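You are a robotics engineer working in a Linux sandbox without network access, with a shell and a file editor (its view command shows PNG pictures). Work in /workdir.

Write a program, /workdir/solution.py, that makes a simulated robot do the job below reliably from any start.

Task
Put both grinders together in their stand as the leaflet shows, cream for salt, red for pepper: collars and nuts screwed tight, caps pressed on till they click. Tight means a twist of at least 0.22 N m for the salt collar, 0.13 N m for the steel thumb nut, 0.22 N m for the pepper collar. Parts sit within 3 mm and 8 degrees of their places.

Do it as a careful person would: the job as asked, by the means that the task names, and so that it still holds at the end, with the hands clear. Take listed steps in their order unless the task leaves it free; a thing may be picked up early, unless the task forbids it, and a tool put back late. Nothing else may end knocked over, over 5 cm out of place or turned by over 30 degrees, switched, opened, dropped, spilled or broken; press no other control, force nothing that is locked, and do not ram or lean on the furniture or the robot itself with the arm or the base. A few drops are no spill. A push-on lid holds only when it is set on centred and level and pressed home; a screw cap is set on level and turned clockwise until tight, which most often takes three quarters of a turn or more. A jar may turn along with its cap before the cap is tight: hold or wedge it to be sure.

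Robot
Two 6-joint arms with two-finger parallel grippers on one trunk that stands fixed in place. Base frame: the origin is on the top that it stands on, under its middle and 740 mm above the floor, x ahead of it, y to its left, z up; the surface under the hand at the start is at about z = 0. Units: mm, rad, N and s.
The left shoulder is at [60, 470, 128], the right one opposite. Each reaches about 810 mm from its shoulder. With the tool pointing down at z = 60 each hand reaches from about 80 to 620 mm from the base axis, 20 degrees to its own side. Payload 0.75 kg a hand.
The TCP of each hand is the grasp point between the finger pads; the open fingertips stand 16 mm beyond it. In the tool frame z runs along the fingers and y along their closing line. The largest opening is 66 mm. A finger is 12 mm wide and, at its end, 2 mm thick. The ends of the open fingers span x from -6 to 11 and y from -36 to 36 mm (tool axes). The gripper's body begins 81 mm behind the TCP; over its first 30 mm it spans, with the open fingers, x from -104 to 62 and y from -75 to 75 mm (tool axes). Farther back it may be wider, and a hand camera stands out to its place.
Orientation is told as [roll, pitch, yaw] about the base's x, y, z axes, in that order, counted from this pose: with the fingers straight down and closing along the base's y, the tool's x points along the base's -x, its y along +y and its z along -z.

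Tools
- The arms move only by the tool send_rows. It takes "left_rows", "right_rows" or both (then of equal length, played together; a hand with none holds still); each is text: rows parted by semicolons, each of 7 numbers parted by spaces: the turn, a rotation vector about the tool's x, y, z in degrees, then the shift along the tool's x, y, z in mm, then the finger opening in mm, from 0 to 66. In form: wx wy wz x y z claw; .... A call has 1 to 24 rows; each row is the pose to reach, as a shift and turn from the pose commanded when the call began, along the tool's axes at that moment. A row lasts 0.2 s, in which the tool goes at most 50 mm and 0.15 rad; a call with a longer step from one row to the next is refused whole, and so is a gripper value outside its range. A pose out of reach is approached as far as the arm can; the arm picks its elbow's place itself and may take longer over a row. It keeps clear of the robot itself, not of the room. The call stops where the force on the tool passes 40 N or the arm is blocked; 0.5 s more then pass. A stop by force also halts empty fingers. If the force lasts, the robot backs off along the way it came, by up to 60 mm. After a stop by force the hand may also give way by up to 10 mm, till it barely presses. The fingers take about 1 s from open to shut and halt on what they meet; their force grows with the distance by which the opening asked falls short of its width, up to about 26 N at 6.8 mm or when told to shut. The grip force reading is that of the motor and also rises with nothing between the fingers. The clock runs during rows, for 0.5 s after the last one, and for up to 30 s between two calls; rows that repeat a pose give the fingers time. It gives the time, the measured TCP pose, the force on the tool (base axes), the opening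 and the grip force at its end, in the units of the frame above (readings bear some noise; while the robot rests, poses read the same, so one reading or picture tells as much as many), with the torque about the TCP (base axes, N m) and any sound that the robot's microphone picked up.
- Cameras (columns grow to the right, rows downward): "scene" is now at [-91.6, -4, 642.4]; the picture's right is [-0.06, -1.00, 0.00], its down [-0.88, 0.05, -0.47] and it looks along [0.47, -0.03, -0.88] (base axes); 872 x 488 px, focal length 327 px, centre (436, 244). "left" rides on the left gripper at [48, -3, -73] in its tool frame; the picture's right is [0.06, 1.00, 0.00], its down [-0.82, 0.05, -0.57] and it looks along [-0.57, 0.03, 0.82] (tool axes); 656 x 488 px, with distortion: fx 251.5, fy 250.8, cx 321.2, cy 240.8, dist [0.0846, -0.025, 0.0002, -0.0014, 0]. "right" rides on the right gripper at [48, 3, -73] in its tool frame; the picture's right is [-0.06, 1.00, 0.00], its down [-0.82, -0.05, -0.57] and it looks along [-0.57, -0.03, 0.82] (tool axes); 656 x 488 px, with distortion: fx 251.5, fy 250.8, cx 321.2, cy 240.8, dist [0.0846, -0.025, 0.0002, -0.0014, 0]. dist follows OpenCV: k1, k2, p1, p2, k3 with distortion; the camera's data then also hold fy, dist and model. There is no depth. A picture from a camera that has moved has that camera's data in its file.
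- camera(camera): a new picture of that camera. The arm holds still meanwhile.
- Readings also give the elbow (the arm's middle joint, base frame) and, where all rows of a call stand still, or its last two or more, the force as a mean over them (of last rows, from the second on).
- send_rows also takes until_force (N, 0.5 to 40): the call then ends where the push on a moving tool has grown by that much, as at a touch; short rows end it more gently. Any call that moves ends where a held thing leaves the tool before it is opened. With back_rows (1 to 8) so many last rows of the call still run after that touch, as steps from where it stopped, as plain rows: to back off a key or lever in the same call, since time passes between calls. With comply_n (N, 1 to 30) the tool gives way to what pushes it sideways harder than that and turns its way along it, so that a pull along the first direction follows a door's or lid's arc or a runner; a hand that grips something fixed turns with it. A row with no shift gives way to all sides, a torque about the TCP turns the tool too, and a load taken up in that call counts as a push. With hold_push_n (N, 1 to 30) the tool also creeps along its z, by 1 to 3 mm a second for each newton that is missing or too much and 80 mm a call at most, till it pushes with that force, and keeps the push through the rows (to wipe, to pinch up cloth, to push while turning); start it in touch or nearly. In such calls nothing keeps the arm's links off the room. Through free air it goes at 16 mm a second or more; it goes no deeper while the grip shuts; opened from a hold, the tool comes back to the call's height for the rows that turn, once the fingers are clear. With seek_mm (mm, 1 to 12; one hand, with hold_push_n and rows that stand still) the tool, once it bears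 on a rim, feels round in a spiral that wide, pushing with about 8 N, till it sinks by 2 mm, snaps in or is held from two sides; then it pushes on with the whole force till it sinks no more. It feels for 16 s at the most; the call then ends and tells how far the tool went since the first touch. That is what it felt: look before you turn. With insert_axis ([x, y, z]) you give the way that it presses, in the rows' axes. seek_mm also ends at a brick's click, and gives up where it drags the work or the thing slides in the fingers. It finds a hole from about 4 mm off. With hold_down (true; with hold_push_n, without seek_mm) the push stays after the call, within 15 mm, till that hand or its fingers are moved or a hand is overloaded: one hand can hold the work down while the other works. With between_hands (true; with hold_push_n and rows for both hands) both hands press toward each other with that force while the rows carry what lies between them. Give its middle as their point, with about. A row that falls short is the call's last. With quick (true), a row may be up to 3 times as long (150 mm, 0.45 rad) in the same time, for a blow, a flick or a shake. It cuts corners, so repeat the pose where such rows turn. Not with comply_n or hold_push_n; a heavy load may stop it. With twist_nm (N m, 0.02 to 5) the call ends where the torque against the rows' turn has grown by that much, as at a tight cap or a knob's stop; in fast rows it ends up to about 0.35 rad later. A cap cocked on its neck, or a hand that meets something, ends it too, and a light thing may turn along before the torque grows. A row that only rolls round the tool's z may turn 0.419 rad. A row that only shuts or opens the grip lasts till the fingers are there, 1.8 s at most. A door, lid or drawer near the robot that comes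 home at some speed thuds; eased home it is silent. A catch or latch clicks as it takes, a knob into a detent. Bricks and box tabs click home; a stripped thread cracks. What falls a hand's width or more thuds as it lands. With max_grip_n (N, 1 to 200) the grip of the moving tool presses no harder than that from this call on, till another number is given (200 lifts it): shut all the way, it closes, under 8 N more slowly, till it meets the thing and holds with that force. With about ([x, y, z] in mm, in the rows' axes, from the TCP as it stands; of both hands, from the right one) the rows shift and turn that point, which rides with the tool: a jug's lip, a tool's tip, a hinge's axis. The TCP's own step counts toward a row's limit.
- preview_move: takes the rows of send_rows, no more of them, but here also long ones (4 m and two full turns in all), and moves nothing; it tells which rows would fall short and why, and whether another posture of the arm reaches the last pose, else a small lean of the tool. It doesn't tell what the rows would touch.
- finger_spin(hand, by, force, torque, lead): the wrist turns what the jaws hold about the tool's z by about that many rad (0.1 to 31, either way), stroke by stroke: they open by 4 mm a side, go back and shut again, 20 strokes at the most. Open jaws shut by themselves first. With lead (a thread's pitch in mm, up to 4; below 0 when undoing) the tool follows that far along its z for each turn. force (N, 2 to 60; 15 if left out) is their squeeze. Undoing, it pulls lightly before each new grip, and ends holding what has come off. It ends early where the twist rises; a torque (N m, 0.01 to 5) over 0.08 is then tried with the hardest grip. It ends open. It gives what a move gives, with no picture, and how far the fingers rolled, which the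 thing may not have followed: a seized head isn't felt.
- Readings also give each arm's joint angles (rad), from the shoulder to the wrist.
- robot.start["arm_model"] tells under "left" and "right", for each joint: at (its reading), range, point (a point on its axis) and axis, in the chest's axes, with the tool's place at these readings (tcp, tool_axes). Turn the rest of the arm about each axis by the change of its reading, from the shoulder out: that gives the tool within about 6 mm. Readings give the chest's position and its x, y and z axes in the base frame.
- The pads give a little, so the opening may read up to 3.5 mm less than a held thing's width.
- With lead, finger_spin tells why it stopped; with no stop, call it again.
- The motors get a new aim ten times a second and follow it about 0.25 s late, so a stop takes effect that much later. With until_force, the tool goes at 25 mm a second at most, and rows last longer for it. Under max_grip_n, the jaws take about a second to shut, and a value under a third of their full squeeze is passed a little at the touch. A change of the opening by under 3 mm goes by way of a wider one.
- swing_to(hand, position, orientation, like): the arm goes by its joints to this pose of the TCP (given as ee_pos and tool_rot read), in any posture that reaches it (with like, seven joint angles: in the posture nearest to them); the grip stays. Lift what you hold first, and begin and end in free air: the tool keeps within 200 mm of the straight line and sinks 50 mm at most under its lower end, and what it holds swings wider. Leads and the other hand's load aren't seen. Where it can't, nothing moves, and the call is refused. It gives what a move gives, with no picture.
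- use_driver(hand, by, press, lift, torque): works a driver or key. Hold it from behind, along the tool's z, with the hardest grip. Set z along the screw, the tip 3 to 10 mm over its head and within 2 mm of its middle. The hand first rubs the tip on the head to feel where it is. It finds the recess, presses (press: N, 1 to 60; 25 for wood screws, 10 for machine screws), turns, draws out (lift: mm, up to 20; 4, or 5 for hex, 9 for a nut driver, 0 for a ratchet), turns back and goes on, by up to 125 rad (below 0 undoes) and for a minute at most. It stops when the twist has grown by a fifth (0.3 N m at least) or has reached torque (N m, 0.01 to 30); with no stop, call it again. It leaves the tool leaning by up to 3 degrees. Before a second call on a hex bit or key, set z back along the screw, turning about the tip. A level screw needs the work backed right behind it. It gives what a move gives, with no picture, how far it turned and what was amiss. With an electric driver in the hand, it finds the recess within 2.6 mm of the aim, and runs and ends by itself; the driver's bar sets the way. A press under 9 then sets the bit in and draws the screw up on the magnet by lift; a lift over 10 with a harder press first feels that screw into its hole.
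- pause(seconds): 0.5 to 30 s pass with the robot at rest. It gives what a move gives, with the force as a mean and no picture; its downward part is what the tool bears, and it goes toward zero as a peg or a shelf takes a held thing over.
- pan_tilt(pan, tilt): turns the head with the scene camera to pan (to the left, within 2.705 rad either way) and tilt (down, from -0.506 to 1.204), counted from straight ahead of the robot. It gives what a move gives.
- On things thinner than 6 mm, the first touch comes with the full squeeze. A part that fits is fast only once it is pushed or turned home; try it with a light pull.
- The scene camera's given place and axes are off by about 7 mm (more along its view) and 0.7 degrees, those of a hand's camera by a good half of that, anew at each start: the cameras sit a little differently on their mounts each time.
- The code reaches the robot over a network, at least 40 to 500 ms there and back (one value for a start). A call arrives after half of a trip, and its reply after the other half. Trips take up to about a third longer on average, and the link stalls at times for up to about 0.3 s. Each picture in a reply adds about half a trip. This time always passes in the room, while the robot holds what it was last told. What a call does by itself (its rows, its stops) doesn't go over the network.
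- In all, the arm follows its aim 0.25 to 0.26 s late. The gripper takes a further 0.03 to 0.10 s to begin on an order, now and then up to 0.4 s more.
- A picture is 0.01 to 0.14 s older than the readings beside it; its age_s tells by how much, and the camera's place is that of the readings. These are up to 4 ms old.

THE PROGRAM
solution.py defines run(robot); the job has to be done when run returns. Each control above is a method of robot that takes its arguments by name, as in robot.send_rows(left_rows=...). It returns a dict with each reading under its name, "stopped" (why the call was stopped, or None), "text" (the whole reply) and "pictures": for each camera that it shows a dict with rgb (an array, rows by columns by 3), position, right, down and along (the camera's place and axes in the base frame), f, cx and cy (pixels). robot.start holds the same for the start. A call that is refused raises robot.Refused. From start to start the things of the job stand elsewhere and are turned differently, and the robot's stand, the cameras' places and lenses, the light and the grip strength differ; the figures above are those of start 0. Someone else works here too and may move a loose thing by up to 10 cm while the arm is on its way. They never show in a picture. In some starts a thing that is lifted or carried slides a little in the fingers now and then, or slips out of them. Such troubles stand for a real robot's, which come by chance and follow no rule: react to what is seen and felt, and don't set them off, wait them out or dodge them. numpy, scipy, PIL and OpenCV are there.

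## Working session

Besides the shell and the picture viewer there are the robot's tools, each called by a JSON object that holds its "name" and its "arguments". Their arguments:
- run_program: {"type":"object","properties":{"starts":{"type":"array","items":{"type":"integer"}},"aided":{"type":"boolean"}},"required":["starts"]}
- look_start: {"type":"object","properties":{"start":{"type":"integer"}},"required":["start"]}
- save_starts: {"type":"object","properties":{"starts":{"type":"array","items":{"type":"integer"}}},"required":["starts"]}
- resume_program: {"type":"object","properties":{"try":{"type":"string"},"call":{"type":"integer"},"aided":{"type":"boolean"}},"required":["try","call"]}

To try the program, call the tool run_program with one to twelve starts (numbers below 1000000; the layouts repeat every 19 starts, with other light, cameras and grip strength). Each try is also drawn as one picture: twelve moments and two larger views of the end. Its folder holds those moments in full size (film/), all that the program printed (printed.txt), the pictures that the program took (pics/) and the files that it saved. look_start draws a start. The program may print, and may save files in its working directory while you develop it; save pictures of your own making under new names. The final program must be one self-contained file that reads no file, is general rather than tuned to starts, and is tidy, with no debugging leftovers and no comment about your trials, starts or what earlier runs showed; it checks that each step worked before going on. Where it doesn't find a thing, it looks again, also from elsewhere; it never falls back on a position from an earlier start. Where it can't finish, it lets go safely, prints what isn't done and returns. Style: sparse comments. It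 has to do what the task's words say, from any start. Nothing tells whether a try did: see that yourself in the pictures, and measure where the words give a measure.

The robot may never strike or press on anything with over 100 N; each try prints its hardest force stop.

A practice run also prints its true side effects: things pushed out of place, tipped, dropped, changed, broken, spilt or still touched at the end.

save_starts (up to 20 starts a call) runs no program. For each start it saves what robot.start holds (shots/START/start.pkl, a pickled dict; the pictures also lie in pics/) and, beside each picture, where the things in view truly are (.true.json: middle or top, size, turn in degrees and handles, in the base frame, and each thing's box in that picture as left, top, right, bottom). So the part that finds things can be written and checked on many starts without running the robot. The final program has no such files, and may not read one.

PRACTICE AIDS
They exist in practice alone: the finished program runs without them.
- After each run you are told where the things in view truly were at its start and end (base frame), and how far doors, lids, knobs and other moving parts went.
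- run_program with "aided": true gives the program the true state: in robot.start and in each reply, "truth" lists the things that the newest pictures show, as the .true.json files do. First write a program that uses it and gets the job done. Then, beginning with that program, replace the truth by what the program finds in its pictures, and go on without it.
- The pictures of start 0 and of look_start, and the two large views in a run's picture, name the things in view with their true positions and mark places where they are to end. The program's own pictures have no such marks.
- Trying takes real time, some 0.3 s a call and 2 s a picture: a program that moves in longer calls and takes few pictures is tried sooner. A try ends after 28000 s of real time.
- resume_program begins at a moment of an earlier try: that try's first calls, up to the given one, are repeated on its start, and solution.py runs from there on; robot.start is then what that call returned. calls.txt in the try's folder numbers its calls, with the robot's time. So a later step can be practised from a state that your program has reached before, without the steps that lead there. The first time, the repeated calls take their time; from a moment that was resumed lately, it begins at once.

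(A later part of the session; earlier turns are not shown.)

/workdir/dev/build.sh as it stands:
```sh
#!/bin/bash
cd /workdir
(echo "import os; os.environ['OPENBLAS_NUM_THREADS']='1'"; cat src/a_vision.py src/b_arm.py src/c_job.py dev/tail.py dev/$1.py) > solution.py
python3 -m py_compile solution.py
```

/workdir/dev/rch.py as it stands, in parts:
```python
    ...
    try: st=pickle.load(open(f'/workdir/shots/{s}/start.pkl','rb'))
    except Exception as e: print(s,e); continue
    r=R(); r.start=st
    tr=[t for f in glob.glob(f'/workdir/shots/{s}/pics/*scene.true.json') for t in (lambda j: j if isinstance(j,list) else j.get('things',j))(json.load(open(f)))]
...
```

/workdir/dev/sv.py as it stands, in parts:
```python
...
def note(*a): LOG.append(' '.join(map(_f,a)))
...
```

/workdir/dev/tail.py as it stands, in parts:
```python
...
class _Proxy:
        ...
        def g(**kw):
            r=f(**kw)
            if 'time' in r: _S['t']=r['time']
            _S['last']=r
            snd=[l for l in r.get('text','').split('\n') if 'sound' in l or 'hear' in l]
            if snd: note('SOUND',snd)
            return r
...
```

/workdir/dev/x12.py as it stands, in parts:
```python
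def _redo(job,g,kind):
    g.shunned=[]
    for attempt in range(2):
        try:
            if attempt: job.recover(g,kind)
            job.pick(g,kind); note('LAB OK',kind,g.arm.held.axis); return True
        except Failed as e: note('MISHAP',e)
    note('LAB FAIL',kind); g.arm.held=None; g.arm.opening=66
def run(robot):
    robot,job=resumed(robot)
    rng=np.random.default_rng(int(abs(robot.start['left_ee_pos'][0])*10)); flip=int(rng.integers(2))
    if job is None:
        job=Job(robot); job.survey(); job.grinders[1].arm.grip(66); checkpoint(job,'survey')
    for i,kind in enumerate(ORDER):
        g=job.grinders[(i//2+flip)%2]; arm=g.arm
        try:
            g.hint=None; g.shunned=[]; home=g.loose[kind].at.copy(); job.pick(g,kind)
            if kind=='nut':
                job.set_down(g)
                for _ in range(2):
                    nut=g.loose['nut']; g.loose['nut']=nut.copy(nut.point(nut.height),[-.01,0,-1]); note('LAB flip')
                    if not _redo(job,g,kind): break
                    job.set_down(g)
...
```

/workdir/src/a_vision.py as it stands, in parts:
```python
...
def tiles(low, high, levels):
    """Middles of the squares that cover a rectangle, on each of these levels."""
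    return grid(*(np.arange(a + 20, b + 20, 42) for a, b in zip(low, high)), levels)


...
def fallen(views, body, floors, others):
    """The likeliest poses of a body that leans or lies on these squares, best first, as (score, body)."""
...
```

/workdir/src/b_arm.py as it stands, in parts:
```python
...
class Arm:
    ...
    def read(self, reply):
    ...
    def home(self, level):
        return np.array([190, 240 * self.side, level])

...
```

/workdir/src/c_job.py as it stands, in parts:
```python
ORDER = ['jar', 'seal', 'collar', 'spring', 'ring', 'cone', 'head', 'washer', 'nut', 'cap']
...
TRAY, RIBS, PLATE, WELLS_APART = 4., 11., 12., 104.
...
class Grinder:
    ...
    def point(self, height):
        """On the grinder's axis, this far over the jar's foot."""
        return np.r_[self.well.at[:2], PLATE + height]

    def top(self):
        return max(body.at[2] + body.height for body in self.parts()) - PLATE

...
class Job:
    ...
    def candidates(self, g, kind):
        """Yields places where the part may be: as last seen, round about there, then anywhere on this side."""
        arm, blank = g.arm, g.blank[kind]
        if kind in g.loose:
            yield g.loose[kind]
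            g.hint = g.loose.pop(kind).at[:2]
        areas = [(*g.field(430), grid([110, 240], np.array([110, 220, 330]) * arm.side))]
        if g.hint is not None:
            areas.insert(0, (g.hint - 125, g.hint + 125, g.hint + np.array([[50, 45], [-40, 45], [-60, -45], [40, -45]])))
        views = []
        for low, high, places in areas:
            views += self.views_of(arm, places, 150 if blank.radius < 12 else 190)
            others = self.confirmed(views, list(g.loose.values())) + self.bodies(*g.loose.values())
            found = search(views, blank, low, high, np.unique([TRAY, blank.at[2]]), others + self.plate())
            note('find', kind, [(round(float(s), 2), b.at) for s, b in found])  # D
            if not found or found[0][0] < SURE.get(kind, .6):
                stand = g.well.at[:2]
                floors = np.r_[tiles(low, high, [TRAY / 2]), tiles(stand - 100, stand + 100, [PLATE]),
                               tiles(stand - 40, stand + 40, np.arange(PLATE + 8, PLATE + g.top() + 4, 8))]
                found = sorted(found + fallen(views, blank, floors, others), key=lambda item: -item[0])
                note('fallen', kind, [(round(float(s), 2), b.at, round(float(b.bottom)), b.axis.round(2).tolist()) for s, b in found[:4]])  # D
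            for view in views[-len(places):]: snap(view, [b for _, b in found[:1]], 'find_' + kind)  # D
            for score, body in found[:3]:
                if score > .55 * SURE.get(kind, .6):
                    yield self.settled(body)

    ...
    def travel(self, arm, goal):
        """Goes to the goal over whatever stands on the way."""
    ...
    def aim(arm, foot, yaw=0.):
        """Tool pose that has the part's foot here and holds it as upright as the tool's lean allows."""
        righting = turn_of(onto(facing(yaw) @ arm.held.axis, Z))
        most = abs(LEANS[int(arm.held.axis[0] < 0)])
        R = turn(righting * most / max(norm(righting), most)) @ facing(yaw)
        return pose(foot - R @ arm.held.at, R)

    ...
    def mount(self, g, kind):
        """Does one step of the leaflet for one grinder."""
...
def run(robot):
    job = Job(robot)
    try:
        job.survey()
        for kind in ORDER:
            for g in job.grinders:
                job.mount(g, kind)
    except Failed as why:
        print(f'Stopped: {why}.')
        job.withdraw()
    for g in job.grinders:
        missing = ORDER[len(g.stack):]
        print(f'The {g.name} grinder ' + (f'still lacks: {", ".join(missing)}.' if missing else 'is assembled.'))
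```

{"name": "run_program", "arguments": {"starts": [75,80,92]}}

```text
start 75: the program crashed; ended at 358 s after 207 calls; force stops 0; side effects: gr salt collar is still touched; picture: runs/031_start75/film.png
truly, at the start (base frame, mm): grinder stand middle [180.0, -20.0, 15.0], turned -90.0 degrees; rock salt jar middle [246.0, 301.0, 43.0], turned -94.0 degrees; jar seal middle [151.0, 308.0, 13.0], turned -94.0 degrees; burr spring middle [50.0, 157.0, 9.0], turned -94.0 degrees; ring burr middle [125.0, 152.0, 11.0], turned -94.0 degrees; cone burr middle [90.0, 194.0, 11.0], turned -94.0 degrees; salt twist head middle [234.0, 146.0, 21.0], turned -94.0 degrees; nylon washer middle [56.0, 237.0, 13.0], turned -94.0 degrees; peppercorn jar middle [244.0, -345.0, 43.0], turned -89.0 degrees; jar seal middle [149.0, -348.0, 13.0], turned -89.0 degrees; burr spring middle [55.0, -192.0, 9.0], turned -89.0 degrees; ring burr middle [130.0, -190.0, 11.0], turned -89.0 degrees; cone burr middle [93.0, -231.0, 11.0], turned -89.0 degrees; pepper twist head middle [240.0, -189.0, 21.0], turned -89.0 degrees; nylon washer middle [57.0, -272.0, 13.0], turned -89.0 degrees; salt collar middle [240.0, 224.0, 34.0], turned -94.0 degrees
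truly, at the end (base frame, mm): grinder stand middle [181.0, -17.0, 15.0], turned -89.0 degrees; rock salt jar middle [189.0, 35.0, 51.0], turned -93.0 degrees; jar seal middle [151.0, 308.0, 13.0], turned -94.0 degrees; burr spring middle [50.0, 157.0, 9.0], turned -94.0 degrees; ring burr middle [125.0, 152.0, 11.0], turned -94.0 degrees; cone burr middle [90.0, 194.0, 11.0], turned -94.0 degrees; salt twist head middle [234.0, 146.0, 21.0], turned -94.0 degrees; nylon washer middle [56.0, 237.0, 13.0], turned -94.0 degrees; peppercorn jar middle [190.0, -68.0, 51.0], turned 110.0 degrees; jar seal middle [211.0, -133.0, 13.0], turned 150.0 degrees; burr spring middle [54.0, -194.0, 9.0], turned -88.0 degrees; ring burr middle [129.0, -192.0, 11.0], turned -88.0 degrees; cone burr middle [93.0, -233.0, 11.0], turned -88.0 degrees; pepper twist head middle [239.0, -191.0, 21.0], turned -88.0 degrees; nylon washer middle [57.0, -274.0, 13.0], turned -88.0 degrees; salt collar middle [205.0, 309.0, 34.0], turned -89.0 degrees
Traceback (most recent call last):
  File "solution.py", line 1732, in run
    keep=g.spots; g.spots=[home*[1,1,0]+Z*TRAY]*(kind not in('seal','washer') and home[0]>100) or [s for s in keep if s[0]<200]+[np.array([190,300*arm.side,4.]),np.array([200,200*arm.side,4.]),np.array([100,280*arm.side,4.])]
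                          ~~~~~~~~~~~~~~~~~~~~~^^~~~~~~~~~~~~~~~~~~~~~~~~~~~~~~~~~~~~~~~~~~~~~
TypeError: can't multiply sequence by non-int of type 'numpy.bool'

start 80: the program crashed; ended at 370 s after 233 calls; force stops 0; side effects: gr salt collar is still touched; picture: runs/031_start80/film.png
truly, at the start (base frame, mm): grinder stand middle [187.0, -7.0, 15.0], turned -96.0 degrees; rock salt jar middle [250.0, 318.0, 43.0], turned -90.0 degrees; jar seal middle [155.0, 318.0, 13.0], turned -90.0 degrees; ring burr middle [140.0, 160.0, 11.0], turned -90.0 degrees; cone burr middle [102.0, 200.0, 11.0], turned -90.0 degrees; salt twist head middle [250.0, 162.0, 21.0], turned -90.0 degrees; nylon washer middle [65.0, 240.0, 13.0], turned -90.0 degrees; peppercorn jar middle [236.0, -349.0, 43.0], turned -92.0 degrees; jar seal middle [141.0, -346.0, 13.0], turned -92.0 degrees; ring burr middle [131.0, -187.0, 11.0], turned -92.0 degrees; cone burr middle [92.0, -226.0, 11.0], turned -92.0 degrees; pepper twist head middle [241.0, -193.0, 21.0], turned -92.0 degrees; nylon washer middle [53.0, -265.0, 13.0], turned -92.0 degrees; salt collar middle [250.0, 240.0, 34.0], turned -90.0 degrees; steel thumb nut middle [65.0, 318.0, 10.0], turned -90.0 degrees; salt dust cap middle [165.0, 240.0, 15.0], turned -90.0 degrees
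truly, at the end (base frame, mm): grinder stand middle [187.0, -7.0, 15.0], turned -96.0 degrees; rock salt jar middle [201.0, 44.0, 51.0], turned -90.0 degrees; jar seal middle [155.0, 318.0, 13.0], turned -90.0 degrees; ring burr middle [140.0, 160.0, 11.0], turned -90.0 degrees; cone burr middle [102.0, 200.0, 11.0], turned -90.0 degrees; salt twist head middle [250.0, 162.0, 21.0], turned -90.0 degrees; nylon washer middle [65.0, 240.0, 13.0], turned -90.0 degrees; peppercorn jar middle [190.0, -59.0, 51.0], turned -101.0 degrees; jar seal middle [100.0, -280.0, 6.0], turned -4.0 degrees; ring burr middle [121.0, -187.0, 11.0], turned -88.0 degrees; cone burr middle [84.0, -228.0, 11.0], turned -88.0 degrees; pepper twist head middle [231.0, -186.0, 21.0], turned -88.0 degrees; nylon washer middle [48.0, -269.0, 13.0], turned -88.0 degrees; salt collar middle [212.0, 319.0, 34.0], turned -79.0 degrees; steel thumb nut middle [65.0, 318.0, 10.0], turned -90.0 degrees; salt dust cap middle [165.0, 240.0, 15.0], turned -90.0 degrees
Traceback (most recent call last):
  File "solution.py", line 1732, in run
    keep=g.spots; g.spots=[home*[1,1,0]+Z*TRAY]*(kind not in('seal','washer') and home[0]>100) or [s for s in keep if s[0]<200]+[np.array([190,300*arm.side,4.]),np.array([200,200*arm.side,4.]),np.array([100,280*arm.side,4.])]
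                          ~~~~~~~~~~~~~~~~~~~~~^^~~~~~~~~~~~~~~~~~~~~~~~~~~~~~~~~~~~~~~~~~~~~~
TypeError: can't multiply sequence by non-int of type 'numpy.bool'

start 92: the program crashed; ended at 321 s after 209 calls; force stops 1, the hardest at 40 N; side effects: gr pepper tray is still touched; gr pepper collar is still touched; picture: runs/031_start92/film.png
truly, at the start (base frame, mm): grinder stand middle [180.0, -20.0, 15.0], turned -90.0 degrees; rock salt jar middle [243.0, 310.0, 43.0], turned -90.0 degrees; jar seal middle [148.0, 309.0, 13.0], turned -90.0 degrees; ring burr middle [134.0, 151.0, 11.0], turned -90.0 degrees; cone burr middle [95.0, 191.0, 11.0], turned -90.0 degrees; salt twist head middle [244.0, 154.0, 21.0], turned -90.0 degrees; nylon washer middle [58.0, 231.0, 13.0], turned -90.0 degrees; peppercorn jar middle [255.0, -341.0, 43.0], turned -90.0 degrees; jar seal middle [160.0, -342.0, 13.0], turned -90.0 degrees; burr spring middle [69.0, -184.0, 9.0], turned -90.0 degrees; ring burr middle [144.0, -184.0, 11.0], turned -90.0 degrees; cone burr middle [106.0, -224.0, 11.0], turned -90.0 degrees; pepper twist head middle [254.0, -185.0, 21.0], turned -90.0 degrees; nylon washer middle [69.0, -264.0, 13.0], turned -90.0 degrees; salt collar middle [243.0, 232.0, 34.0], turned -90.0 degrees; steel thumb nut middle [58.0, 309.0, 10.0], turned -90.0 degrees
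truly, at the end (base frame, mm): grinder stand middle [180.0, -20.0, 15.0], turned -90.0 degrees; rock salt jar middle [189.0, 32.0, 51.0], turned -6.0 degrees; jar seal middle [193.0, 299.0, 10.0], turned -91.0 degrees; burr spring middle [57.0, 149.0, 9.0], turned -90.0 degrees; ring burr middle [132.0, 150.0, 11.0], turned -90.0 degrees; cone burr middle [94.0, 190.0, 11.0], turned -90.0 degrees; salt twist head middle [242.0, 153.0, 21.0], turned -90.0 degrees; nylon washer middle [57.0, 229.0, 13.0], turned -90.0 degrees; peppercorn jar middle [187.0, -73.0, 51.0], turned -89.0 degrees; jar seal middle [160.0, -342.0, 13.0], turned -90.0 degrees; burr spring middle [69.0, -185.0, 9.0], turned -90.0 degrees; ring burr middle [144.0, -184.0, 11.0], turned -90.0 degrees; cone burr middle [106.0, -225.0, 11.0], turned -90.0 degrees; pepper twist head middle [254.0, -186.0, 21.0], turned -90.0 degrees; nylon washer middle [70.0, -265.0, 13.0], turned -90.0 degrees; salt collar middle [242.0, 231.0, 34.0], turned -90.0 degrees
Traceback (most recent call last):
  File "solution.py", line 1732, in run
    keep=g.spots; g.spots=[home*[1,1,0]+Z*TRAY]*(kind not in('seal','washer') and home[0]>100) or [s for s in keep if s[0]<200]+[np.array([190,300*arm.side,4.]),np.array([200,200*arm.side,4.]),np.array([100,280*arm.side,4.])]
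                          ~~~~~~~~~~~~~~~~~~~~~^^~~~~~~~~~~~~~~~~~~~~~~~~~~~~~~~~~~~~~~~~~~~~~
TypeError: can't multiply sequence by non-int of type 'numpy.bool'
```

```bash
cd /workdir; for s in 75 80 92; do echo == $s; grep -v -E "preview|  go|  bear|   foot|   off" runs/031_start$s/notes.txt | awk '$1>78' | cut -c1-260; done
```

```text
== 75
91 CK survey
93 pick pepper jar [ 249.5 -344.8    4.0] [-0.0 -0.4 -0.2] 0.72 yaw -0.00 lean 0.00
100 gripped 50.90 miss [-0.6  0.8 -0.7] seen [-0.0  0.8 -0.3] in hand [ 0.3 -0.2 59.9] 0.78
106 LAB drop pepper jar [ 234.5 -344.8   75.0]
121 confirmed [('seal', 0.81), ('collar', 0.77), ('ring', -1.0), ('head', 0.77), ('cap', 0.74), ('spring', -1.0), ('cone', -1.0), ('washer', -1.0), ('nut', -1.0)]
121 find jar [(0.26, array([ 243.1, -351.3,    3.6])), (0.18, array([ 153.1, -413.6,    3.5])), (0.13, array([ 319.8, -262.7,    6.4])), (0.12, array([ 153.4, -469.3,    5.4]))]
121 fallen jar [(0.73, array([ 267.6, -359.3,   29.7]), 3, [-0.83, 0.55, -0.0]), (0.61, array([ 217.9, -326.3,   28.6]), 3, [0.83, -0.55, 0.01]), (0.44, array([ 202.5, -362.0,   25.4]), -1, [-1.0, -0.03, 0.01]), (0.37, array([ 146.1, -266.6,    6.8]), -4, [0.2
146 pick pepper jar [ 267.6 -359.3   29.7] [-0.5  0.8  0.0] 0.61 yaw 2.56 lean 0.60
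152 gripped 50.90 miss [-0.2 -0.2 -0.7] seen [-0.1 -0.6  0.1] in hand [27.3 -0.0 24.5] 0.67
167 set down [ 249.6 -344.4    8.9] [ 249.5 -344.8    9.7] yaw 0 0 tilt 0.22
174 pick pepper jar [ 249.6 -344.4    4.0] [-3.0 -1.0 -0.5] 0.70 yaw -0.00 lean 0.00
180 gripped 50.90 miss [-0.1 -1.0 -0.4] seen [-0.3 -1.0 -0.2] in hand [ 1.5  0.0 60.5] 0.78
180 LAB OK jar ax[-0.1 -0.1]
184 inspect far 50.90 in hand [ 1.4 -0.1 60.6] ax[-0.1  0.1] 0.73 target [0.1 0.2 0.2] 0.63
188 inspect near 50.90 in hand [ 1.4 -0.1 60.6] ax[-0.1  0.0] 0.72 target [-0.1 -0.6  0.0] 0.44
192 peck jar [ 1.2  1.4 15.8] rest 0
194 inspect near 50.90 in hand [ 1.5 -0.2 60.6] ax[-0.2  0.1] 0.72 target [-0.5  0.5 -0.0] 0.48
201 peck jar [0.3 0.3 0.1] rest 0
206 measure pepper jar [-0.3  0.0 -0.6] ax[0.2 0.0] 0.64 group 0.58 [ 0.0 -0.8 -4.0] seat 0
206 LAB judge True
212 pick salt jar [246.9 302.1   4.0] [ 0.3 -0.7  0.1] 0.72 yaw -0.00 lean 0.00
217 gripped 50.90 miss [ 0.5 -0.5  0.1] seen [ 0.3 -0.6  0.8] in hand [ 1.5  0.0 59.8] 0.78
221 inspect far 50.90 in hand [ 1.3  0.1 59.8] ax[ 0.1 -0.0] 0.66 target [ 0.2 -0.4  0.0] 0.63
225 inspect near 50.90 in hand [ 1.3 -0.0 59.8] ax[0.2 0.1] 0.75 target [ 1.8 -0.3  0.1] 0.45
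234 peck jar [ 0.6 -0.5  0.5] rest 0
240 measure salt jar [ 0.0 -0.0 -0.3] ax[0.0 0.0] 0.66 group 0.54 [ 0.8 -0.8 -3.2] seat 0
244 CK jar
251 pick pepper seal [ 154.3 -348.1   11.0] [-0.4  0.1  0.4] 0.87 yaw 0.79 lean 0.00
256 gripped 47.90 miss [-0.4 -0.2  0.2] seen [-1.0 -1.1  0.8] in hand [ 3.2  0.0 15.5] 0.80
261 LAB drop pepper seal [195.0 -85.9 112.0]
275 confirmed [('collar', 0.75), ('ring', 0.78), ('head', 0.69), ('cap', 0.81), ('spring', 0.51), ('cone', 0.71), ('washer', 0.61), ('nut', 0.68)]
275 find seal [(0.16, array([  74.7, -126.0,    7.6])), (0.14, array([ 319.0, -179.0,    2.2])), (0.05, array([304.0, -38.2,   1.1])), (0.02, array([104.0, -26.7,   3.0]))]
275 fallen seal [(0.85, array([ 214.3, -133.4,   11.6]), 11, [-0.01, -0.04, 1.0]), (0.68, array([121.9, -38.5,  35.5]), 11, [0.99, 0.0, 0.15]), (0.63, array([122.2, -89.7,  34.3]), 10, [0.99, 0.01, 0.15]), (0.59, array([121.9,  17.2,  36.3]), 12, [0.99, -0.0, 
308 pick pepper seal [ 214.3 -133.4   12.0] [ 0.0  0.1 -0.2] 0.77 yaw -0.52 lean 0.00
313 gripped 46.40 miss [-0.3 -0.5  0.5] seen [-0.6 -1.3  0.1] in hand [ 3.1 -0.1 16.4] 0.74
313 LAB OK seal ax[-0.0  0.1]
313 LAB ERROR seal there is no room to put the seal down
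318 CK seal
321 pick salt collar [241.7 223.8   4.0] [-0.0  0.2  0.7] 0.80 yaw -0.26 lean 0.00
326 gripped 49.80 miss [ 0.2  0.1 -0.4] seen [ 0.3 -0.2  1.6] in hand [-1.3  0.1 17.1] 0.73
332 LAB drop salt collar [231.9 302.1  45.0]
348 confirmed [('seal', 0.85), ('ring', 0.84), ('head', 0.68), ('cap', 0.78), ('spring', -1.0), ('cone', 0.76), ('washer', -1.0), ('nut', -0.78)]
348 find collar [(0.69, array([205.6, 309.4,   4.9])), (0.22, array([268.3, 321.8,   2.0])), (0.18, array([149.6, 377.7,   2.3])), (0.16, array([187.5, 375.1,   3.4]))]
352 pick salt collar [205.6 309.4   4.0] [0.4 0.1 0.8] 0.76 yaw -0.00 lean 0.00
357 gripped 48.60 miss [-0.2 -0.5 -0.2] seen [-0.1  0.3  1.5] in hand [-0.6  0.0 17.0] 0.71
357 LAB OK collar ax[0.1 0.0]
== 80
81 CK survey
83 pick pepper jar [ 234.6 -348.0    4.0] [-0.2 -0.4 -0.0] 0.72 yaw -0.00 lean 0.00
88 gripped 51.10 miss [-0.3 -0.4 -0.5] seen [-0.2 -0.8  0.6] in hand [ 0.8  0.1 58.6] 0.76
93 LAB drop pepper jar [ 219.6 -348.0   75.0]
105 confirmed [('seal', 0.83), ('collar', 0.67), ('ring', 0.68), ('head', 0.68), ('cap', 0.59), ('spring', 0.47), ('cone', 0.75), ('washer', 0.6), ('nut', 0.58)]
105 find jar [(0.24, array([ 211.4, -337.4,    4.0])), (0.14, array([ 211.2, -226.0,    5.1])), (0.11, array([ 120.8, -226.7,    4.7])), (0.1, array([ 119.0, -412.4,    5.8]))]
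105 fallen jar [(0.44, array([191.7, -59.6,  18.6]), 10, [-0.24, 0.25, 0.94]), (0.42, array([ 192.6, -101.3,   45.8]), 16, [-0.99, 0.12, -0.05]), (0.39, array([183.2, -72.8,  35.8]), 9, [0.29, 0.96, -0.01]), (0.38, array([188.2, -77.0,  38.2]), 30, [-0.27, 0.1
130 pick pepper jar [191.7 -59.6  18.6] [-13.5  14.1   0.0] 0.20 yaw -0.78 lean 0.35
132 pick pepper jar [ 192.6 -101.3   45.8] [-6.6  3.4 -0.1] 0.16 yaw -0.12 lean 0.75
137 pick pepper jar [183.2 -72.8  35.8] [-3.7  1.6  0.0] 0.16 yaw 1.28 lean 0.48
154 confirmed [('seal', 0.81), ('collar', 0.66), ('ring', 0.68), ('head', 0.67), ('cap', 0.61), ('spring', 0.49), ('cone', 0.72), ('washer', 0.57), ('nut', 0.57)]
154 find jar [(0.25, array([462.3, -72.6,   2.6])), (0.19, array([ 212.6, -350.6,    4.4])), (0.18, array([ 27.0, -23.4,   0.6])), (0.12, array([  88.9, -113.8,    4.0]))]
154 fallen jar [(0.55, array([ 186.3, -341.6,   30.1]), 4, [1.0, 0.09, 0.02]), (0.5, array([454.8, -37.0,  24.7]), -3, [0.28, -0.96, -0.02]), (0.33, array([197.9, -65.5,  28.1]), -2, [-0.99, 0.09, -0.05]), (0.26, array([198.9,  24.0,  36.2]), 10, [-0.93, 0.37,
186 pick pepper jar [ 186.3 -341.6   30.1] [ 0.2 -0.2  0.2] 0.70 yaw 0.09 lean 0.36
190 gripped 51.10 miss [-0.4  0.1  0.2] seen [-0.4  0.5 -0.1] in hand [29.6  0.0 19.5] 0.65
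200 set down [ 235.2 -347.4   14.9] [ 234.6 -348.0   15.0] yaw 0.09 0 tilt 0.43
207 pick pepper jar [ 235.2 -347.4    4.0] [-5.6 -1.8  0.0] 0.70 yaw -0.00 lean 0.00
212 gripped 50.70 miss [ 0.4  0.4 -0.3] seen [-0.3  0.3  0.4] in hand [ 1.8 -0.0 60.0] 0.73
212 LAB OK jar ax[0.1 0.1]
216 inspect far 50.70 in hand [ 1.3 -0.3 59.9] ax[0.6 0.3] 0.72 target [ 0.2 -0.2  0.2] 0.38
218 inspect near 50.70 in hand [ 1.4 -0.3 59.9] ax[0.5 0.3] 0.71 target [2.1 0.1 0.0] 0.36
225 peck jar [-0.1  0.6  0.4] rest 0
230 measure pepper jar [ 0.0 -0.1 -0.9] ax[-0.0  0.1] 0.55 group 0.47 [ 0.0  0.8 -4.0] seat 0
230 LAB judge True
235 pick salt jar [250.8 318.9   4.0] [-0.0 -0.4 -0.4] 0.64 yaw -0.00 lean 0.00
239 gripped 51.10 miss [ 0.2 -0.4  0.8] seen [-0.2 -0.2 -0.4] in hand [ 1.8  0.0 61.2] 0.68
242 inspect far 51.10 in hand [ 1.4  0.1 61.1] ax[0.3 0.0] 0.66 target [-0.0  0.3 -0.1] 0.47
245 inspect near 51.10 in hand [ 1.5  0.1 61.2] ax[0.2 0.0] 0.69 target [ 1.9 -1.4 -0.0] 0.35
251 peck jar [ 0.3 -0.6  0.1] rest 0
256 measure salt jar [-0.0  0.0 -0.8] ax[ 0.1 -0.0] 0.56 group 0.45 [ 0.8 -0.8 -4.0] seat 0
260 CK jar
265 pick pepper seal [ 139.3 -344.8   11.0] [-0.7 -0.2  0.6] 0.91 yaw 0.79 lean 0.00
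269 gripped 47.70 miss [ 0.3 -0.9 -0.2] seen [ 0.7 -0.1  0.4] in hand [ 1.8  0.1 16.3] 0.80
273 LAB drop pepper seal [209.2 -25.6 112.0]
284 confirmed [('collar', 0.71), ('ring', 0.21), ('head', 0.09), ('cap', 0.77), ('spring', 0.01), ('cone', 0.17), ('washer', 0.25), ('nut', -1.0)]
284 find seal [(-0.29, array([119.4,  91.5,   7.7])), (-0.3, array([ 101.2, -119.7,    8.3])), (-0.39, array([101.2, -70.2,  15.9])), (-0.41, array([106.1, -27.8,  12.1]))]
284 fallen seal [(0.91, array([226.6, -10.2,  12.4]), 12, [-0.0, -0.01, 1.0]), (0.59, array([120.3, -68.8,  27.0]), 3, [0.99, -0.1, 0.12]), (0.5, array([125.5, -15.2,  34.3]), 10, [0.99, -0.11, 0.13]), (0.31, array([130.0,  10.3,  30.9]), 7, [0.98, -0.16, 0.1]
318 pick pepper seal [226.6 -10.2  12.0] [-0.7 -0.5  0.6] 0.86 yaw 1.57 lean 0.00
324 gripped 46.60 miss [0.5 0.6 0.5] seen [-3.5  1.0 -0.2] in hand [ 4.0 -0.3 17.6] 0.44
324 LAB OK seal ax[-0.0 -0.4]
333 set down [ 100.0 -280.5    3.7] [ 100.0 -280.0    4.0] yaw 0 13.29 tilt 0.00
338 CK seal
340 pick salt collar [250.5 240.3   4.0] [0.1 0.4 0.3] 0.79 yaw -0.26 lean 0.00
345 gripped 50.00 miss [ 0.5 -0.2  0.4] seen [-0.4  0.2  0.7] in hand [-0.2  0.0 18.1] 0.65
350 LAB drop salt collar [235.8 318.9  45.0]
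362 confirmed [('seal', 0.66), ('ring', 0.58), ('head', 0.63), ('cap', 0.58), ('spring', -1.0), ('cone', 0.73), ('washer', -1.0), ('nut', -1.0)]
362 find collar [(0.67, array([212.3, 320.5,   4.5])), (0.18, array([274.1, 344.5,  -0.4])), (0.17, array([162.3, 390.4,   3.1])), (0.14, array([218.1, 390.4,   3.0]))]
365 pick salt collar [212.3 320.5   4.0] [-0.0 -0.5  0.4] 0.79 yaw -0.00 lean 0.00
370 gripped 49.60 miss [ 0.2 -0.5 -0.2] seen [-0.4 -0.4  0.4] in hand [-0.4 -0.0 18.6] 0.67
370 LAB OK collar ax[0.1 0.0]
== 92
80 CK survey
82 pick salt jar [238.8 310.6   4.0] [ 0.1  0.4 -0.2] 0.58 yaw -0.00 lean 0.00
86 gripped 51.30 miss [ 0.3  0.1 -0.6] seen [-0.5  0.5 -0.6] in hand [ 1.9 -0.0 59.8] 0.58
92 LAB drop salt jar [223.8 310.6  75.0]
104 confirmed [('seal', 0.88), ('collar', 0.75), ('ring', 0.65), ('head', 0.78), ('cap', 0.74), ('spring', -1.0), ('cone', -1.0), ('washer', -1.0), ('nut', -1.0)]
104 find jar [(0.31, array([228.5, 316.1,   4.5])), (0.15, array([139.2, 444.6,   2.7])), (0.14, array([318.5, 217.6,   2.1])), (0.09, array([181.3, 386.8,   3.7]))]
104 fallen jar [(0.64, array([248.5, 332.8,  28.8]), 3, [-0.76, -0.65, 0.03]), (0.33, array([102.6, 461.3,  31.1]), -1, [1.0, 0.01, -0.08]), (0.31, array([228.5, 316.1,   4.5]), 4, [0.0, -0.0, 1.0]), (0.29, array([305.5, 118.9,  19.7]), 12, [-0.28, -0.11, 0.95
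123 pick salt jar [248.5 332.8  28.8] [ 0.3  0.1 -0.7] 0.45 yaw 0.70 lean 0.75
128 gripped 51.30 miss [-0.1  0.4  0.3] seen [-2.0  0.5  0.2] in hand [-17.9  -0.0  29.6] 0.38
138 set down [240.1 309.9   8.7] [238.8 310.6   8.8] yaw 1.50 0 tilt 0.19
146 pick salt jar [240.1 309.9   4.0] [-0.2  2.0 -0.2] 0.59 yaw -0.00 lean 0.00
151 gripped 51.10 miss [1.0 0.4 0.3] seen [ 0.5  0.8 -0.5] in hand [ 1.5  0.0 60.8] 0.57
151 LAB OK jar ax[0.3 0.1]
155 inspect far 51.10 in hand [ 1.5 -0.3 60.8] ax[0.3 0.4] 0.50 target [ 0.6  0.2 -0.3] 0.59
157 inspect near 51.10 in hand [ 1.6 -0.3 60.8] ax[0.1 0.4] 0.54 target [0.7 0.1 0.0] 0.39
163 peck jar [ 0.5 -0.4 -0.2] rest 0
168 measure salt jar [ 0.1 -0.1  0.1] ax[-0.0  0.1] 0.59 group 0.50 [ 0.8  0.0 -2.4] seat 0
168 LAB judge True
173 pick pepper jar [ 255.0 -339.5    4.0] [-0.2  0.5  0.3] 0.73 yaw -0.00 lean 0.00
178 gripped 51.10 miss [-1.1  0.7 -1.5] seen [0.4 1.5 0.0] in hand [-1.3 -0.2 59.5] 0.69
182 inspect far 51.10 in hand [-1.3 -0.4 59.6] ax[0.3 0.4] 0.58 target [0.1 0.1 0.0] 0.58
185 inspect near 51.10 in hand [-1.3 -0.4 59.5] ax[0.3 0.4] 0.62 target [-0.2 -0.2  0.0] 0.51
192 peck jar [-0.2  0.3  0.8] rest 0
197 measure pepper jar [0.0 0.0 0.2] ax[-0.1 -0.1] 0.68 group 0.60 [ 0.0  0.0 -3.2] seat 0
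200 CK jar
203 pick salt seal [143.5 309.6  11.0] [-0.1  0.6 -0.0] 0.82 yaw -0.00 lean 0.00
207 gripped 46.50 miss [ 1.0  0.4 -0.5] seen [-0.2  0.4 -0.3] in hand [ 4.1 -0.1 14.3] 0.76
211 LAB drop salt seal [185.1  41.8 112.0]
222 confirmed [('collar', 0.74), ('ring', 0.79), ('head', 0.75), ('cap', 0.85), ('spring', 0.42), ('cone', 0.67), ('washer', 0.55), ('nut', -1.0)]
222 find seal [(-0.46, array([302.1,  98.3,   3.8])), (-0.51, array([94.6, 84.8,  6.1])), (-0.51, array([313.3,  39.8,   1.1])), (-0.52, array([314.8,   1.8,   7.5]))]
222 fallen seal [(0.61, array([187.8,  42.6,  85.2]), 72, [0.07, 0.54, 0.84]), (0.43, array([158.5,  32.2, 118.5]), 94, [0.54, 0.83, 0.14]), (0.43, array([181.3,  63.3,  37.0]), 13, [0.05, -0.99, 0.12]), (0.35, array([204.8,  37.5,  37.2]), 20, [-0.7, -0.1, 0.
256 pick salt seal [187.8  42.6  85.2] [-0.6 -0.7  0.0] 0.68 yaw 1.43 lean 0.60
260 gripped 47.60 miss [-0.2 -0.0  0.6] seen [ 0.0  0.1 -0.3] in hand [ 2.6 -0.1 16.1] 0.52
262 LAB OK seal ax[ 1.0 -0.1]
271 set down [190.3 300.0  10.5] [190.0 300.0   4.0] yaw 1.43 0 tilt 0.00
278 CK seal
280 pick pepper collar [ 253.5 -261.4    4.0] [-0.1  0.3  0.1] 0.85 yaw 0.26 lean 0.00
286 gripped 49.90 miss [-0.2 -0.7 -1.4] seen [1.1 0.6 0.8] in hand [-1.3  0.0 16.5] 0.65
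291 LAB drop pepper collar [ 240.0 -339.5   45.0]
304 confirmed [('seal', 0.95), ('ring', 0.85), ('head', 0.82), ('cap', 0.76), ('spring', -1.0), ('cone', 0.74), ('washer', -1.0), ('nut', -1.0)]
304 find collar [(0.82, array([ 213.2, -352.4,    4.2])), (-0.37, array([ 177.0, -406.7,    3.8])), (-0.45, array([ 251.4, -406.1,    3.4])), (-0.51, array([ 219.2, -409.2,    1.6]))]
307 pick pepper collar [ 213.2 -352.4    4.0] [0.5 0.0 0.2] 0.83 yaw -0.00 lean 0.00
311 STOP stopped in row 1 (right hand): the force on the tool passed its limit at 40 N (the reading F [-1.2 -0.7  6.7] T [-31.0   1.0  -4.0]
312 MISHAP the right arm was stopped
315 pick pepper collar [ 213.7 -352.4    4.0] [-0.0  0.1  0.1] 0.85 yaw -0.52 lean 0.00
320 gripped 48.50 miss [-0.5  0.4 -0.8] seen [ 0.4 -1.6  0.5] in hand [-1.8  0.1 16.1] 0.66
320 LAB OK collar ax[ 0.0 -0.3]
```

```bash
cd /workdir; python3 - <<'E'
p='src/c_job.py'; s=open(p).read()
old=s[s.index("                stand = g.well.at[:2]\n"):s.index("                found = sorted(found + fallen(")]
new='''                stand = g.well.at[:2]
                raised = np.r_[tiles(stand - 100, stand + 100, [PLATE]), tiles(stand - 40, stand + 40, PLATE + np.arange(8, g.top() + 4, 8))]
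                floors = np.r_[tiles(low, high, [TRAY / 2]), [at for at in raised if (abs(at[:2] - (low + high) / 2) < (high - low) / 2 + 60).all()]]
'''
new='''                stand = g.well.at[:2]
                floors = np.r_[tiles(low, high, [TRAY / 2]), tiles(stand - 100, stand + 100, [PLATE]),
                               tiles(stand - 40, stand + 40, PLATE + np.arange(8, g.top() + 4, 8))]
                floors = floors[np.all((floors[:, :2] + 60 > low) & (floors[:, :2] - 60 < high), 1)]
'''
s=s.replace(old,new)
open(p,'w').write(s)
p='dev/x12.py'; s=open(p).read()
s=s.replace("*(kind not in('seal','washer') and home[0]>100)","*int(kind not in('seal','washer') and home[0]>100)")
s=s.replace("    for i,kind in enumerate(ORDER):\n","    for g in job.grinders:\n        job.mount(g,'jar')\n    for i,kind in enumerate(ORDER):\n        if i<2: continue\n")
s=s.replace("        except Failed as e:\n            note('LAB ERROR',kind,e)","        except Exception as e:\n            import traceback; note('LAB ERROR',kind,e,'' if isinstance(e,Failed) else traceback.format_exc())")
open(p,'w').write(s)
E
dev/build.sh x12; cat dev/x12.py | sed -n 9,50p
```

```text
def run(robot):
    robot,job=resumed(robot)
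    rng=np.random.default_rng(int(abs(robot.start['left_ee_pos'][0])*10)); flip=int(rng.integers(2))
    if job is None:
        job=Job(robot); job.survey(); job.grinders[1].arm.grip(66); checkpoint(job,'survey')
    for g in job.grinders:
        job.mount(g,'jar')
    for i,kind in enumerate(ORDER):
        if i<2: continue
        g=job.grinders[(i//2+flip)%2]; arm=g.arm
        try:
            g.hint=None; g.shunned=[]; home=g.loose[kind].at.copy(); job.pick(g,kind)
            if kind=='nut':
                job.set_down(g)
                for _ in range(2):
                    nut=g.loose['nut']; g.loose['nut']=nut.copy(nut.point(nut.height),[-.01,0,-1]); note('LAB flip')
                    if not _redo(job,g,kind): break
                    job.set_down(g)
                continue
            if kind=='seal':
                at=g.point(100)+np.r_[rng.normal(0,14,2),0]; job.travel(arm,job.aim(arm,at))
            elif kind in('washer','cone') or kind in('cap','ring') and rng.random()<.4:
                at=g.point(60)+np.r_[rng.normal(0,30),arm.side*45,0]; job.travel(arm,job.aim(arm,at))
            else:
                at=max(g.spots,key=lambda s:norm(s-g.well.at))*[1,1,0]+[-15,0,45 if kind!='jar' else 75]
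                job.travel(arm,upright(at+Z*60))
                for _ in range(14):
                    T=pose(at+Z*15,facing(rng.uniform(-1.4,1.4),rng.choice([-1.05,-1.05,1.0])))
                    if arm.reaches(T,shifted(T,-45*T[:3,2])): break
                else: T=upright(at)
                arm.go(T)
            g.hint=apply(arm.T,arm.held.at)[:2]; arm.held=None; note('LAB drop',g.name,kind,at); arm.grip(min(arm.width+10,66)); arm.back_off(40)
            if _redo(job,g,kind):
                if kind=='jar':
                    job.insert(g,kind); job.release(arm); note('LAB judge',job.judge(g)); g.stack.append(g.pending.copy(g.point(0))); g.pending=None
                    o=job.other(g); job.park(g); job.mount(o,kind)
                else:
                    keep=g.spots; g.spots=[home*[1,1,0]+Z*TRAY]*int(kind not in('seal','washer') and home[0]>100) or [s for s in keep if s[0]<200]+[np.array([190,300*arm.side,4.]),np.array([200,200*arm.side,4.]),np.array([100,280*arm.side,4.])]
                    try: job.set_down(g)
                    finally: g.spots=keep
        except Exception as e:
            import traceback; note('LAB ERROR',kind,e,'' if isinstance(e,Failed) else traceback.format_exc()); arm.held=None; arm.grip(66)
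```

```bash
cd /workdir; python3 - <<'E'
p='dev/x12.py'; s=open(p).read()
s=s.replace("            elif kind in('washer','cone') or kind in('cap','ring') and rng.random()<.4:\n                at=g.point(60)+np.r_[rng.normal(0,30),arm.side*45,0]; job.travel(arm,job.aim(arm,at))",
"""            elif kind in('washer','cone') or rng.random()<.7:
                u=rng.uniform(.3,.85); at=(home*(1-u)+g.well.at*u)*[1,1,0]+Z*rng.uniform(110,150); job.travel(arm,job.aim(arm,at))""")
open(p,'w').write(s)
E
dev/build.sh x12
```

```text
(no output)
```

{"name": "run_program", "arguments": {"starts": [75,80,92]}}

```text
start 75: the program ran to its end; ended at 1286 s after 751 calls; force stops 1, the hardest at 48 N; side effects: none; picture: runs/032_start75/film.png
truly, at the start (base frame, mm): grinder stand middle [180.0, -20.0, 15.0], turned -90.0 degrees; rock salt jar middle [246.0, 301.0, 43.0], turned -94.0 degrees; jar seal middle [151.0, 308.0, 13.0], turned -94.0 degrees; burr spring middle [50.0, 157.0, 9.0], turned -94.0 degrees; ring burr middle [125.0, 152.0, 11.0], turned -94.0 degrees; cone burr middle [90.0, 194.0, 11.0], turned -94.0 degrees; salt twist head middle [234.0, 146.0, 21.0], turned -94.0 degrees; nylon washer middle [56.0, 237.0, 13.0], turned -94.0 degrees; peppercorn jar middle [244.0, -345.0, 43.0], turned -89.0 degrees; jar seal middle [149.0, -348.0, 13.0], turned -89.0 degrees; burr spring middle [55.0, -192.0, 9.0], turned -89.0 degrees; ring burr middle [130.0, -190.0, 11.0], turned -89.0 degrees; cone burr middle [93.0, -231.0, 11.0], turned -89.0 degrees; pepper twist head middle [240.0, -189.0, 21.0], turned -89.0 degrees; nylon washer middle [57.0, -272.0, 13.0], turned -89.0 degrees; salt collar middle [240.0, 224.0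, 34.0], turned -94.0 degrees
truly, at the end (base frame, mm): grinder stand middle [176.0, 4.0, 15.0], turned -83.0 degrees; rock salt jar middle [208.0, 145.0, 30.0], turned 91.0 degrees; jar seal middle [159.0, 321.0, 13.0], turned -94.0 degrees; burr spring middle [145.0, 79.0, 17.0], turned -172.0 degrees; ring burr middle [144.0, 157.0, 11.0], turned -95.0 degrees; cone burr middle [98.0, 207.0, 11.0], turned -94.0 degrees; salt twist head middle [197.0, 287.0, 23.0], turned -104.0 degrees; nylon washer middle [168.0, 66.0, 14.0], turned 179.0 degrees; peppercorn jar middle [191.0, -47.0, 51.0], turned -78.0 degrees; jar seal middle [151.0, -346.0, 13.0], turned -88.0 degrees; burr spring middle [56.0, -191.0, 9.0], turned -88.0 degrees; ring burr middle [131.0, -189.0, 11.0], turned 92.0 degrees; cone burr middle [104.0, -279.0, 11.0], turned -155.0 degrees; pepper twist head middle [241.0, -187.0, 21.0], turned -88.0 degrees; nylon washer middle [59.0, -271.0, 13.0], turned -88.0 degrees; salt collar middle [249.0, 236.0, 34.0], turned -102.0 degrees

start 80: the program ran to its end; ended at 1231 s after 892 calls; force stops 0; side effects: none; picture: runs/032_start80/film.png
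truly, at the start (base frame, mm): grinder stand middle [187.0, -7.0, 15.0], turned -96.0 degrees; rock salt jar middle [250.0, 318.0, 43.0], turned -90.0 degrees; jar seal middle [155.0, 318.0, 13.0], turned -90.0 degrees; ring burr middle [140.0, 160.0, 11.0], turned -90.0 degrees; cone burr middle [102.0, 200.0, 11.0], turned -90.0 degrees; salt twist head middle [250.0, 162.0, 21.0], turned -90.0 degrees; nylon washer middle [65.0, 240.0, 13.0], turned -90.0 degrees; peppercorn jar middle [236.0, -349.0, 43.0], turned -92.0 degrees; jar seal middle [141.0, -346.0, 13.0], turned -92.0 degrees; ring burr middle [131.0, -187.0, 11.0], turned -92.0 degrees; cone burr middle [92.0, -226.0, 11.0], turned -92.0 degrees; pepper twist head middle [241.0, -193.0, 21.0], turned -92.0 degrees; nylon washer middle [53.0, -265.0, 13.0], turned -92.0 degrees; salt collar middle [250.0, 240.0, 34.0], turned -90.0 degrees; steel thumb nut middle [65.0, 318.0, 10.0], turned -90.0 degrees; salt dust cap middle [165.0, 240.0, 15.0], turned -90.0 degrees
truly, at the end (base frame, mm): grinder stand middle [204.0, -8.0, 15.0], turned -89.0 degrees; rock salt jar middle [211.0, 45.0, 51.0], turned -89.0 degrees; jar seal middle [155.0, 318.0, 13.0], turned -90.0 degrees; burr spring middle [163.0, 79.0, 18.0], turned -125.0 degrees; ring burr middle [140.0, 160.0, 11.0], turned -90.0 degrees; cone burr middle [102.0, 200.0, 11.0], turned -90.0 degrees; salt twist head middle [272.0, 303.0, 21.0], turned -107.0 degrees; nylon washer middle [109.0, 179.0, 6.0], turned -90.0 degrees; peppercorn jar middle [213.0, -60.0, 51.0], turned -86.0 degrees; jar seal middle [143.0, -347.0, 13.0], turned -92.0 degrees; ring burr middle [134.0, -190.0, 11.0], turned -98.0 degrees; cone burr middle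 [81.0, -205.0, 11.0], turned -71.0 degrees; pepper twist head middle [243.0, -195.0, 21.0], turned -92.0 degrees; nylon washer middle [56.0, -266.0, 13.0], turned -92.0 degrees; salt collar middle [251.0, 241.0, 34.0], turned -154.0 degrees; steel thumb nut middle [65.0, 318.0, 10.0], turned -90.0 degrees

start 92: the program ran to its end; ended at 1082 s after 677 calls; force stops 2, the hardest at 46 N; side effects: none; picture: runs/032_start92/film.png
truly, at the start (base frame, mm): grinder stand middle [180.0, -20.0, 15.0], turned -90.0 degrees; rock salt jar middle [243.0, 310.0, 43.0], turned -90.0 degrees; jar seal middle [148.0, 309.0, 13.0], turned -90.0 degrees; ring burr middle [134.0, 151.0, 11.0], turned -90.0 degrees; cone burr middle [95.0, 191.0, 11.0], turned -90.0 degrees; salt twist head middle [244.0, 154.0, 21.0], turned -90.0 degrees; nylon washer middle [58.0, 231.0, 13.0], turned -90.0 degrees; peppercorn jar middle [255.0, -341.0, 43.0], turned -90.0 degrees; jar seal middle [160.0, -342.0, 13.0], turned -90.0 degrees; burr spring middle [69.0, -184.0, 9.0], turned -90.0 degrees; ring burr middle [144.0, -184.0, 11.0], turned -90.0 degrees; cone burr middle [106.0, -224.0, 11.0], turned -90.0 degrees; pepper twist head middle [254.0, -185.0, 21.0], turned -90.0 degrees; nylon washer middle [69.0, -264.0, 13.0], turned -90.0 degrees; salt collar middle [243.0, 232.0, 34.0], turned -90.0 degrees; steel thumb nut middle [58.0, 309.0, 10.0], turned -90.0 degrees
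truly, at the end (base frame, mm): grinder stand middle [185.0, -25.0, 15.0], turned -91.0 degrees; rock salt jar middle [194.0, 26.0, 51.0], turned -91.0 degrees; jar seal middle [151.0, 310.0, 13.0], turned -90.0 degrees; ring burr middle [135.0, 152.0, 11.0], turned -63.0 degrees; cone burr middle [155.0, 89.0, 7.0], turned -91.0 degrees; salt twist head middle [247.0, 156.0, 21.0], turned -95.0 degrees; nylon washer middle [61.0, 232.0, 13.0], turned -90.0 degrees; peppercorn jar middle [192.0, -78.0, 51.0], turned -91.0 degrees; jar seal middle [160.0, -342.0, 13.0], turned -90.0 degrees; burr spring middle [98.0, -278.0, 10.0], turned 133.0 degrees; ring burr middle [133.0, -184.0, 11.0], turned -94.0 degrees; cone burr middle [106.0, -224.0, 11.0], turned -90.0 degrees; pepper twist head middle [255.0, -185.0, 21.0], turned -103.0 degrees; salt collar middle [258.0, 241.0, 34.0], turned -93.0 degrees; steel thumb nut middle [251.0, 307.0, 14.0], turned 1.0 degrees; salt dust cap middle [158.0, 229.0, 15.0], turned -176.0 degrees
```

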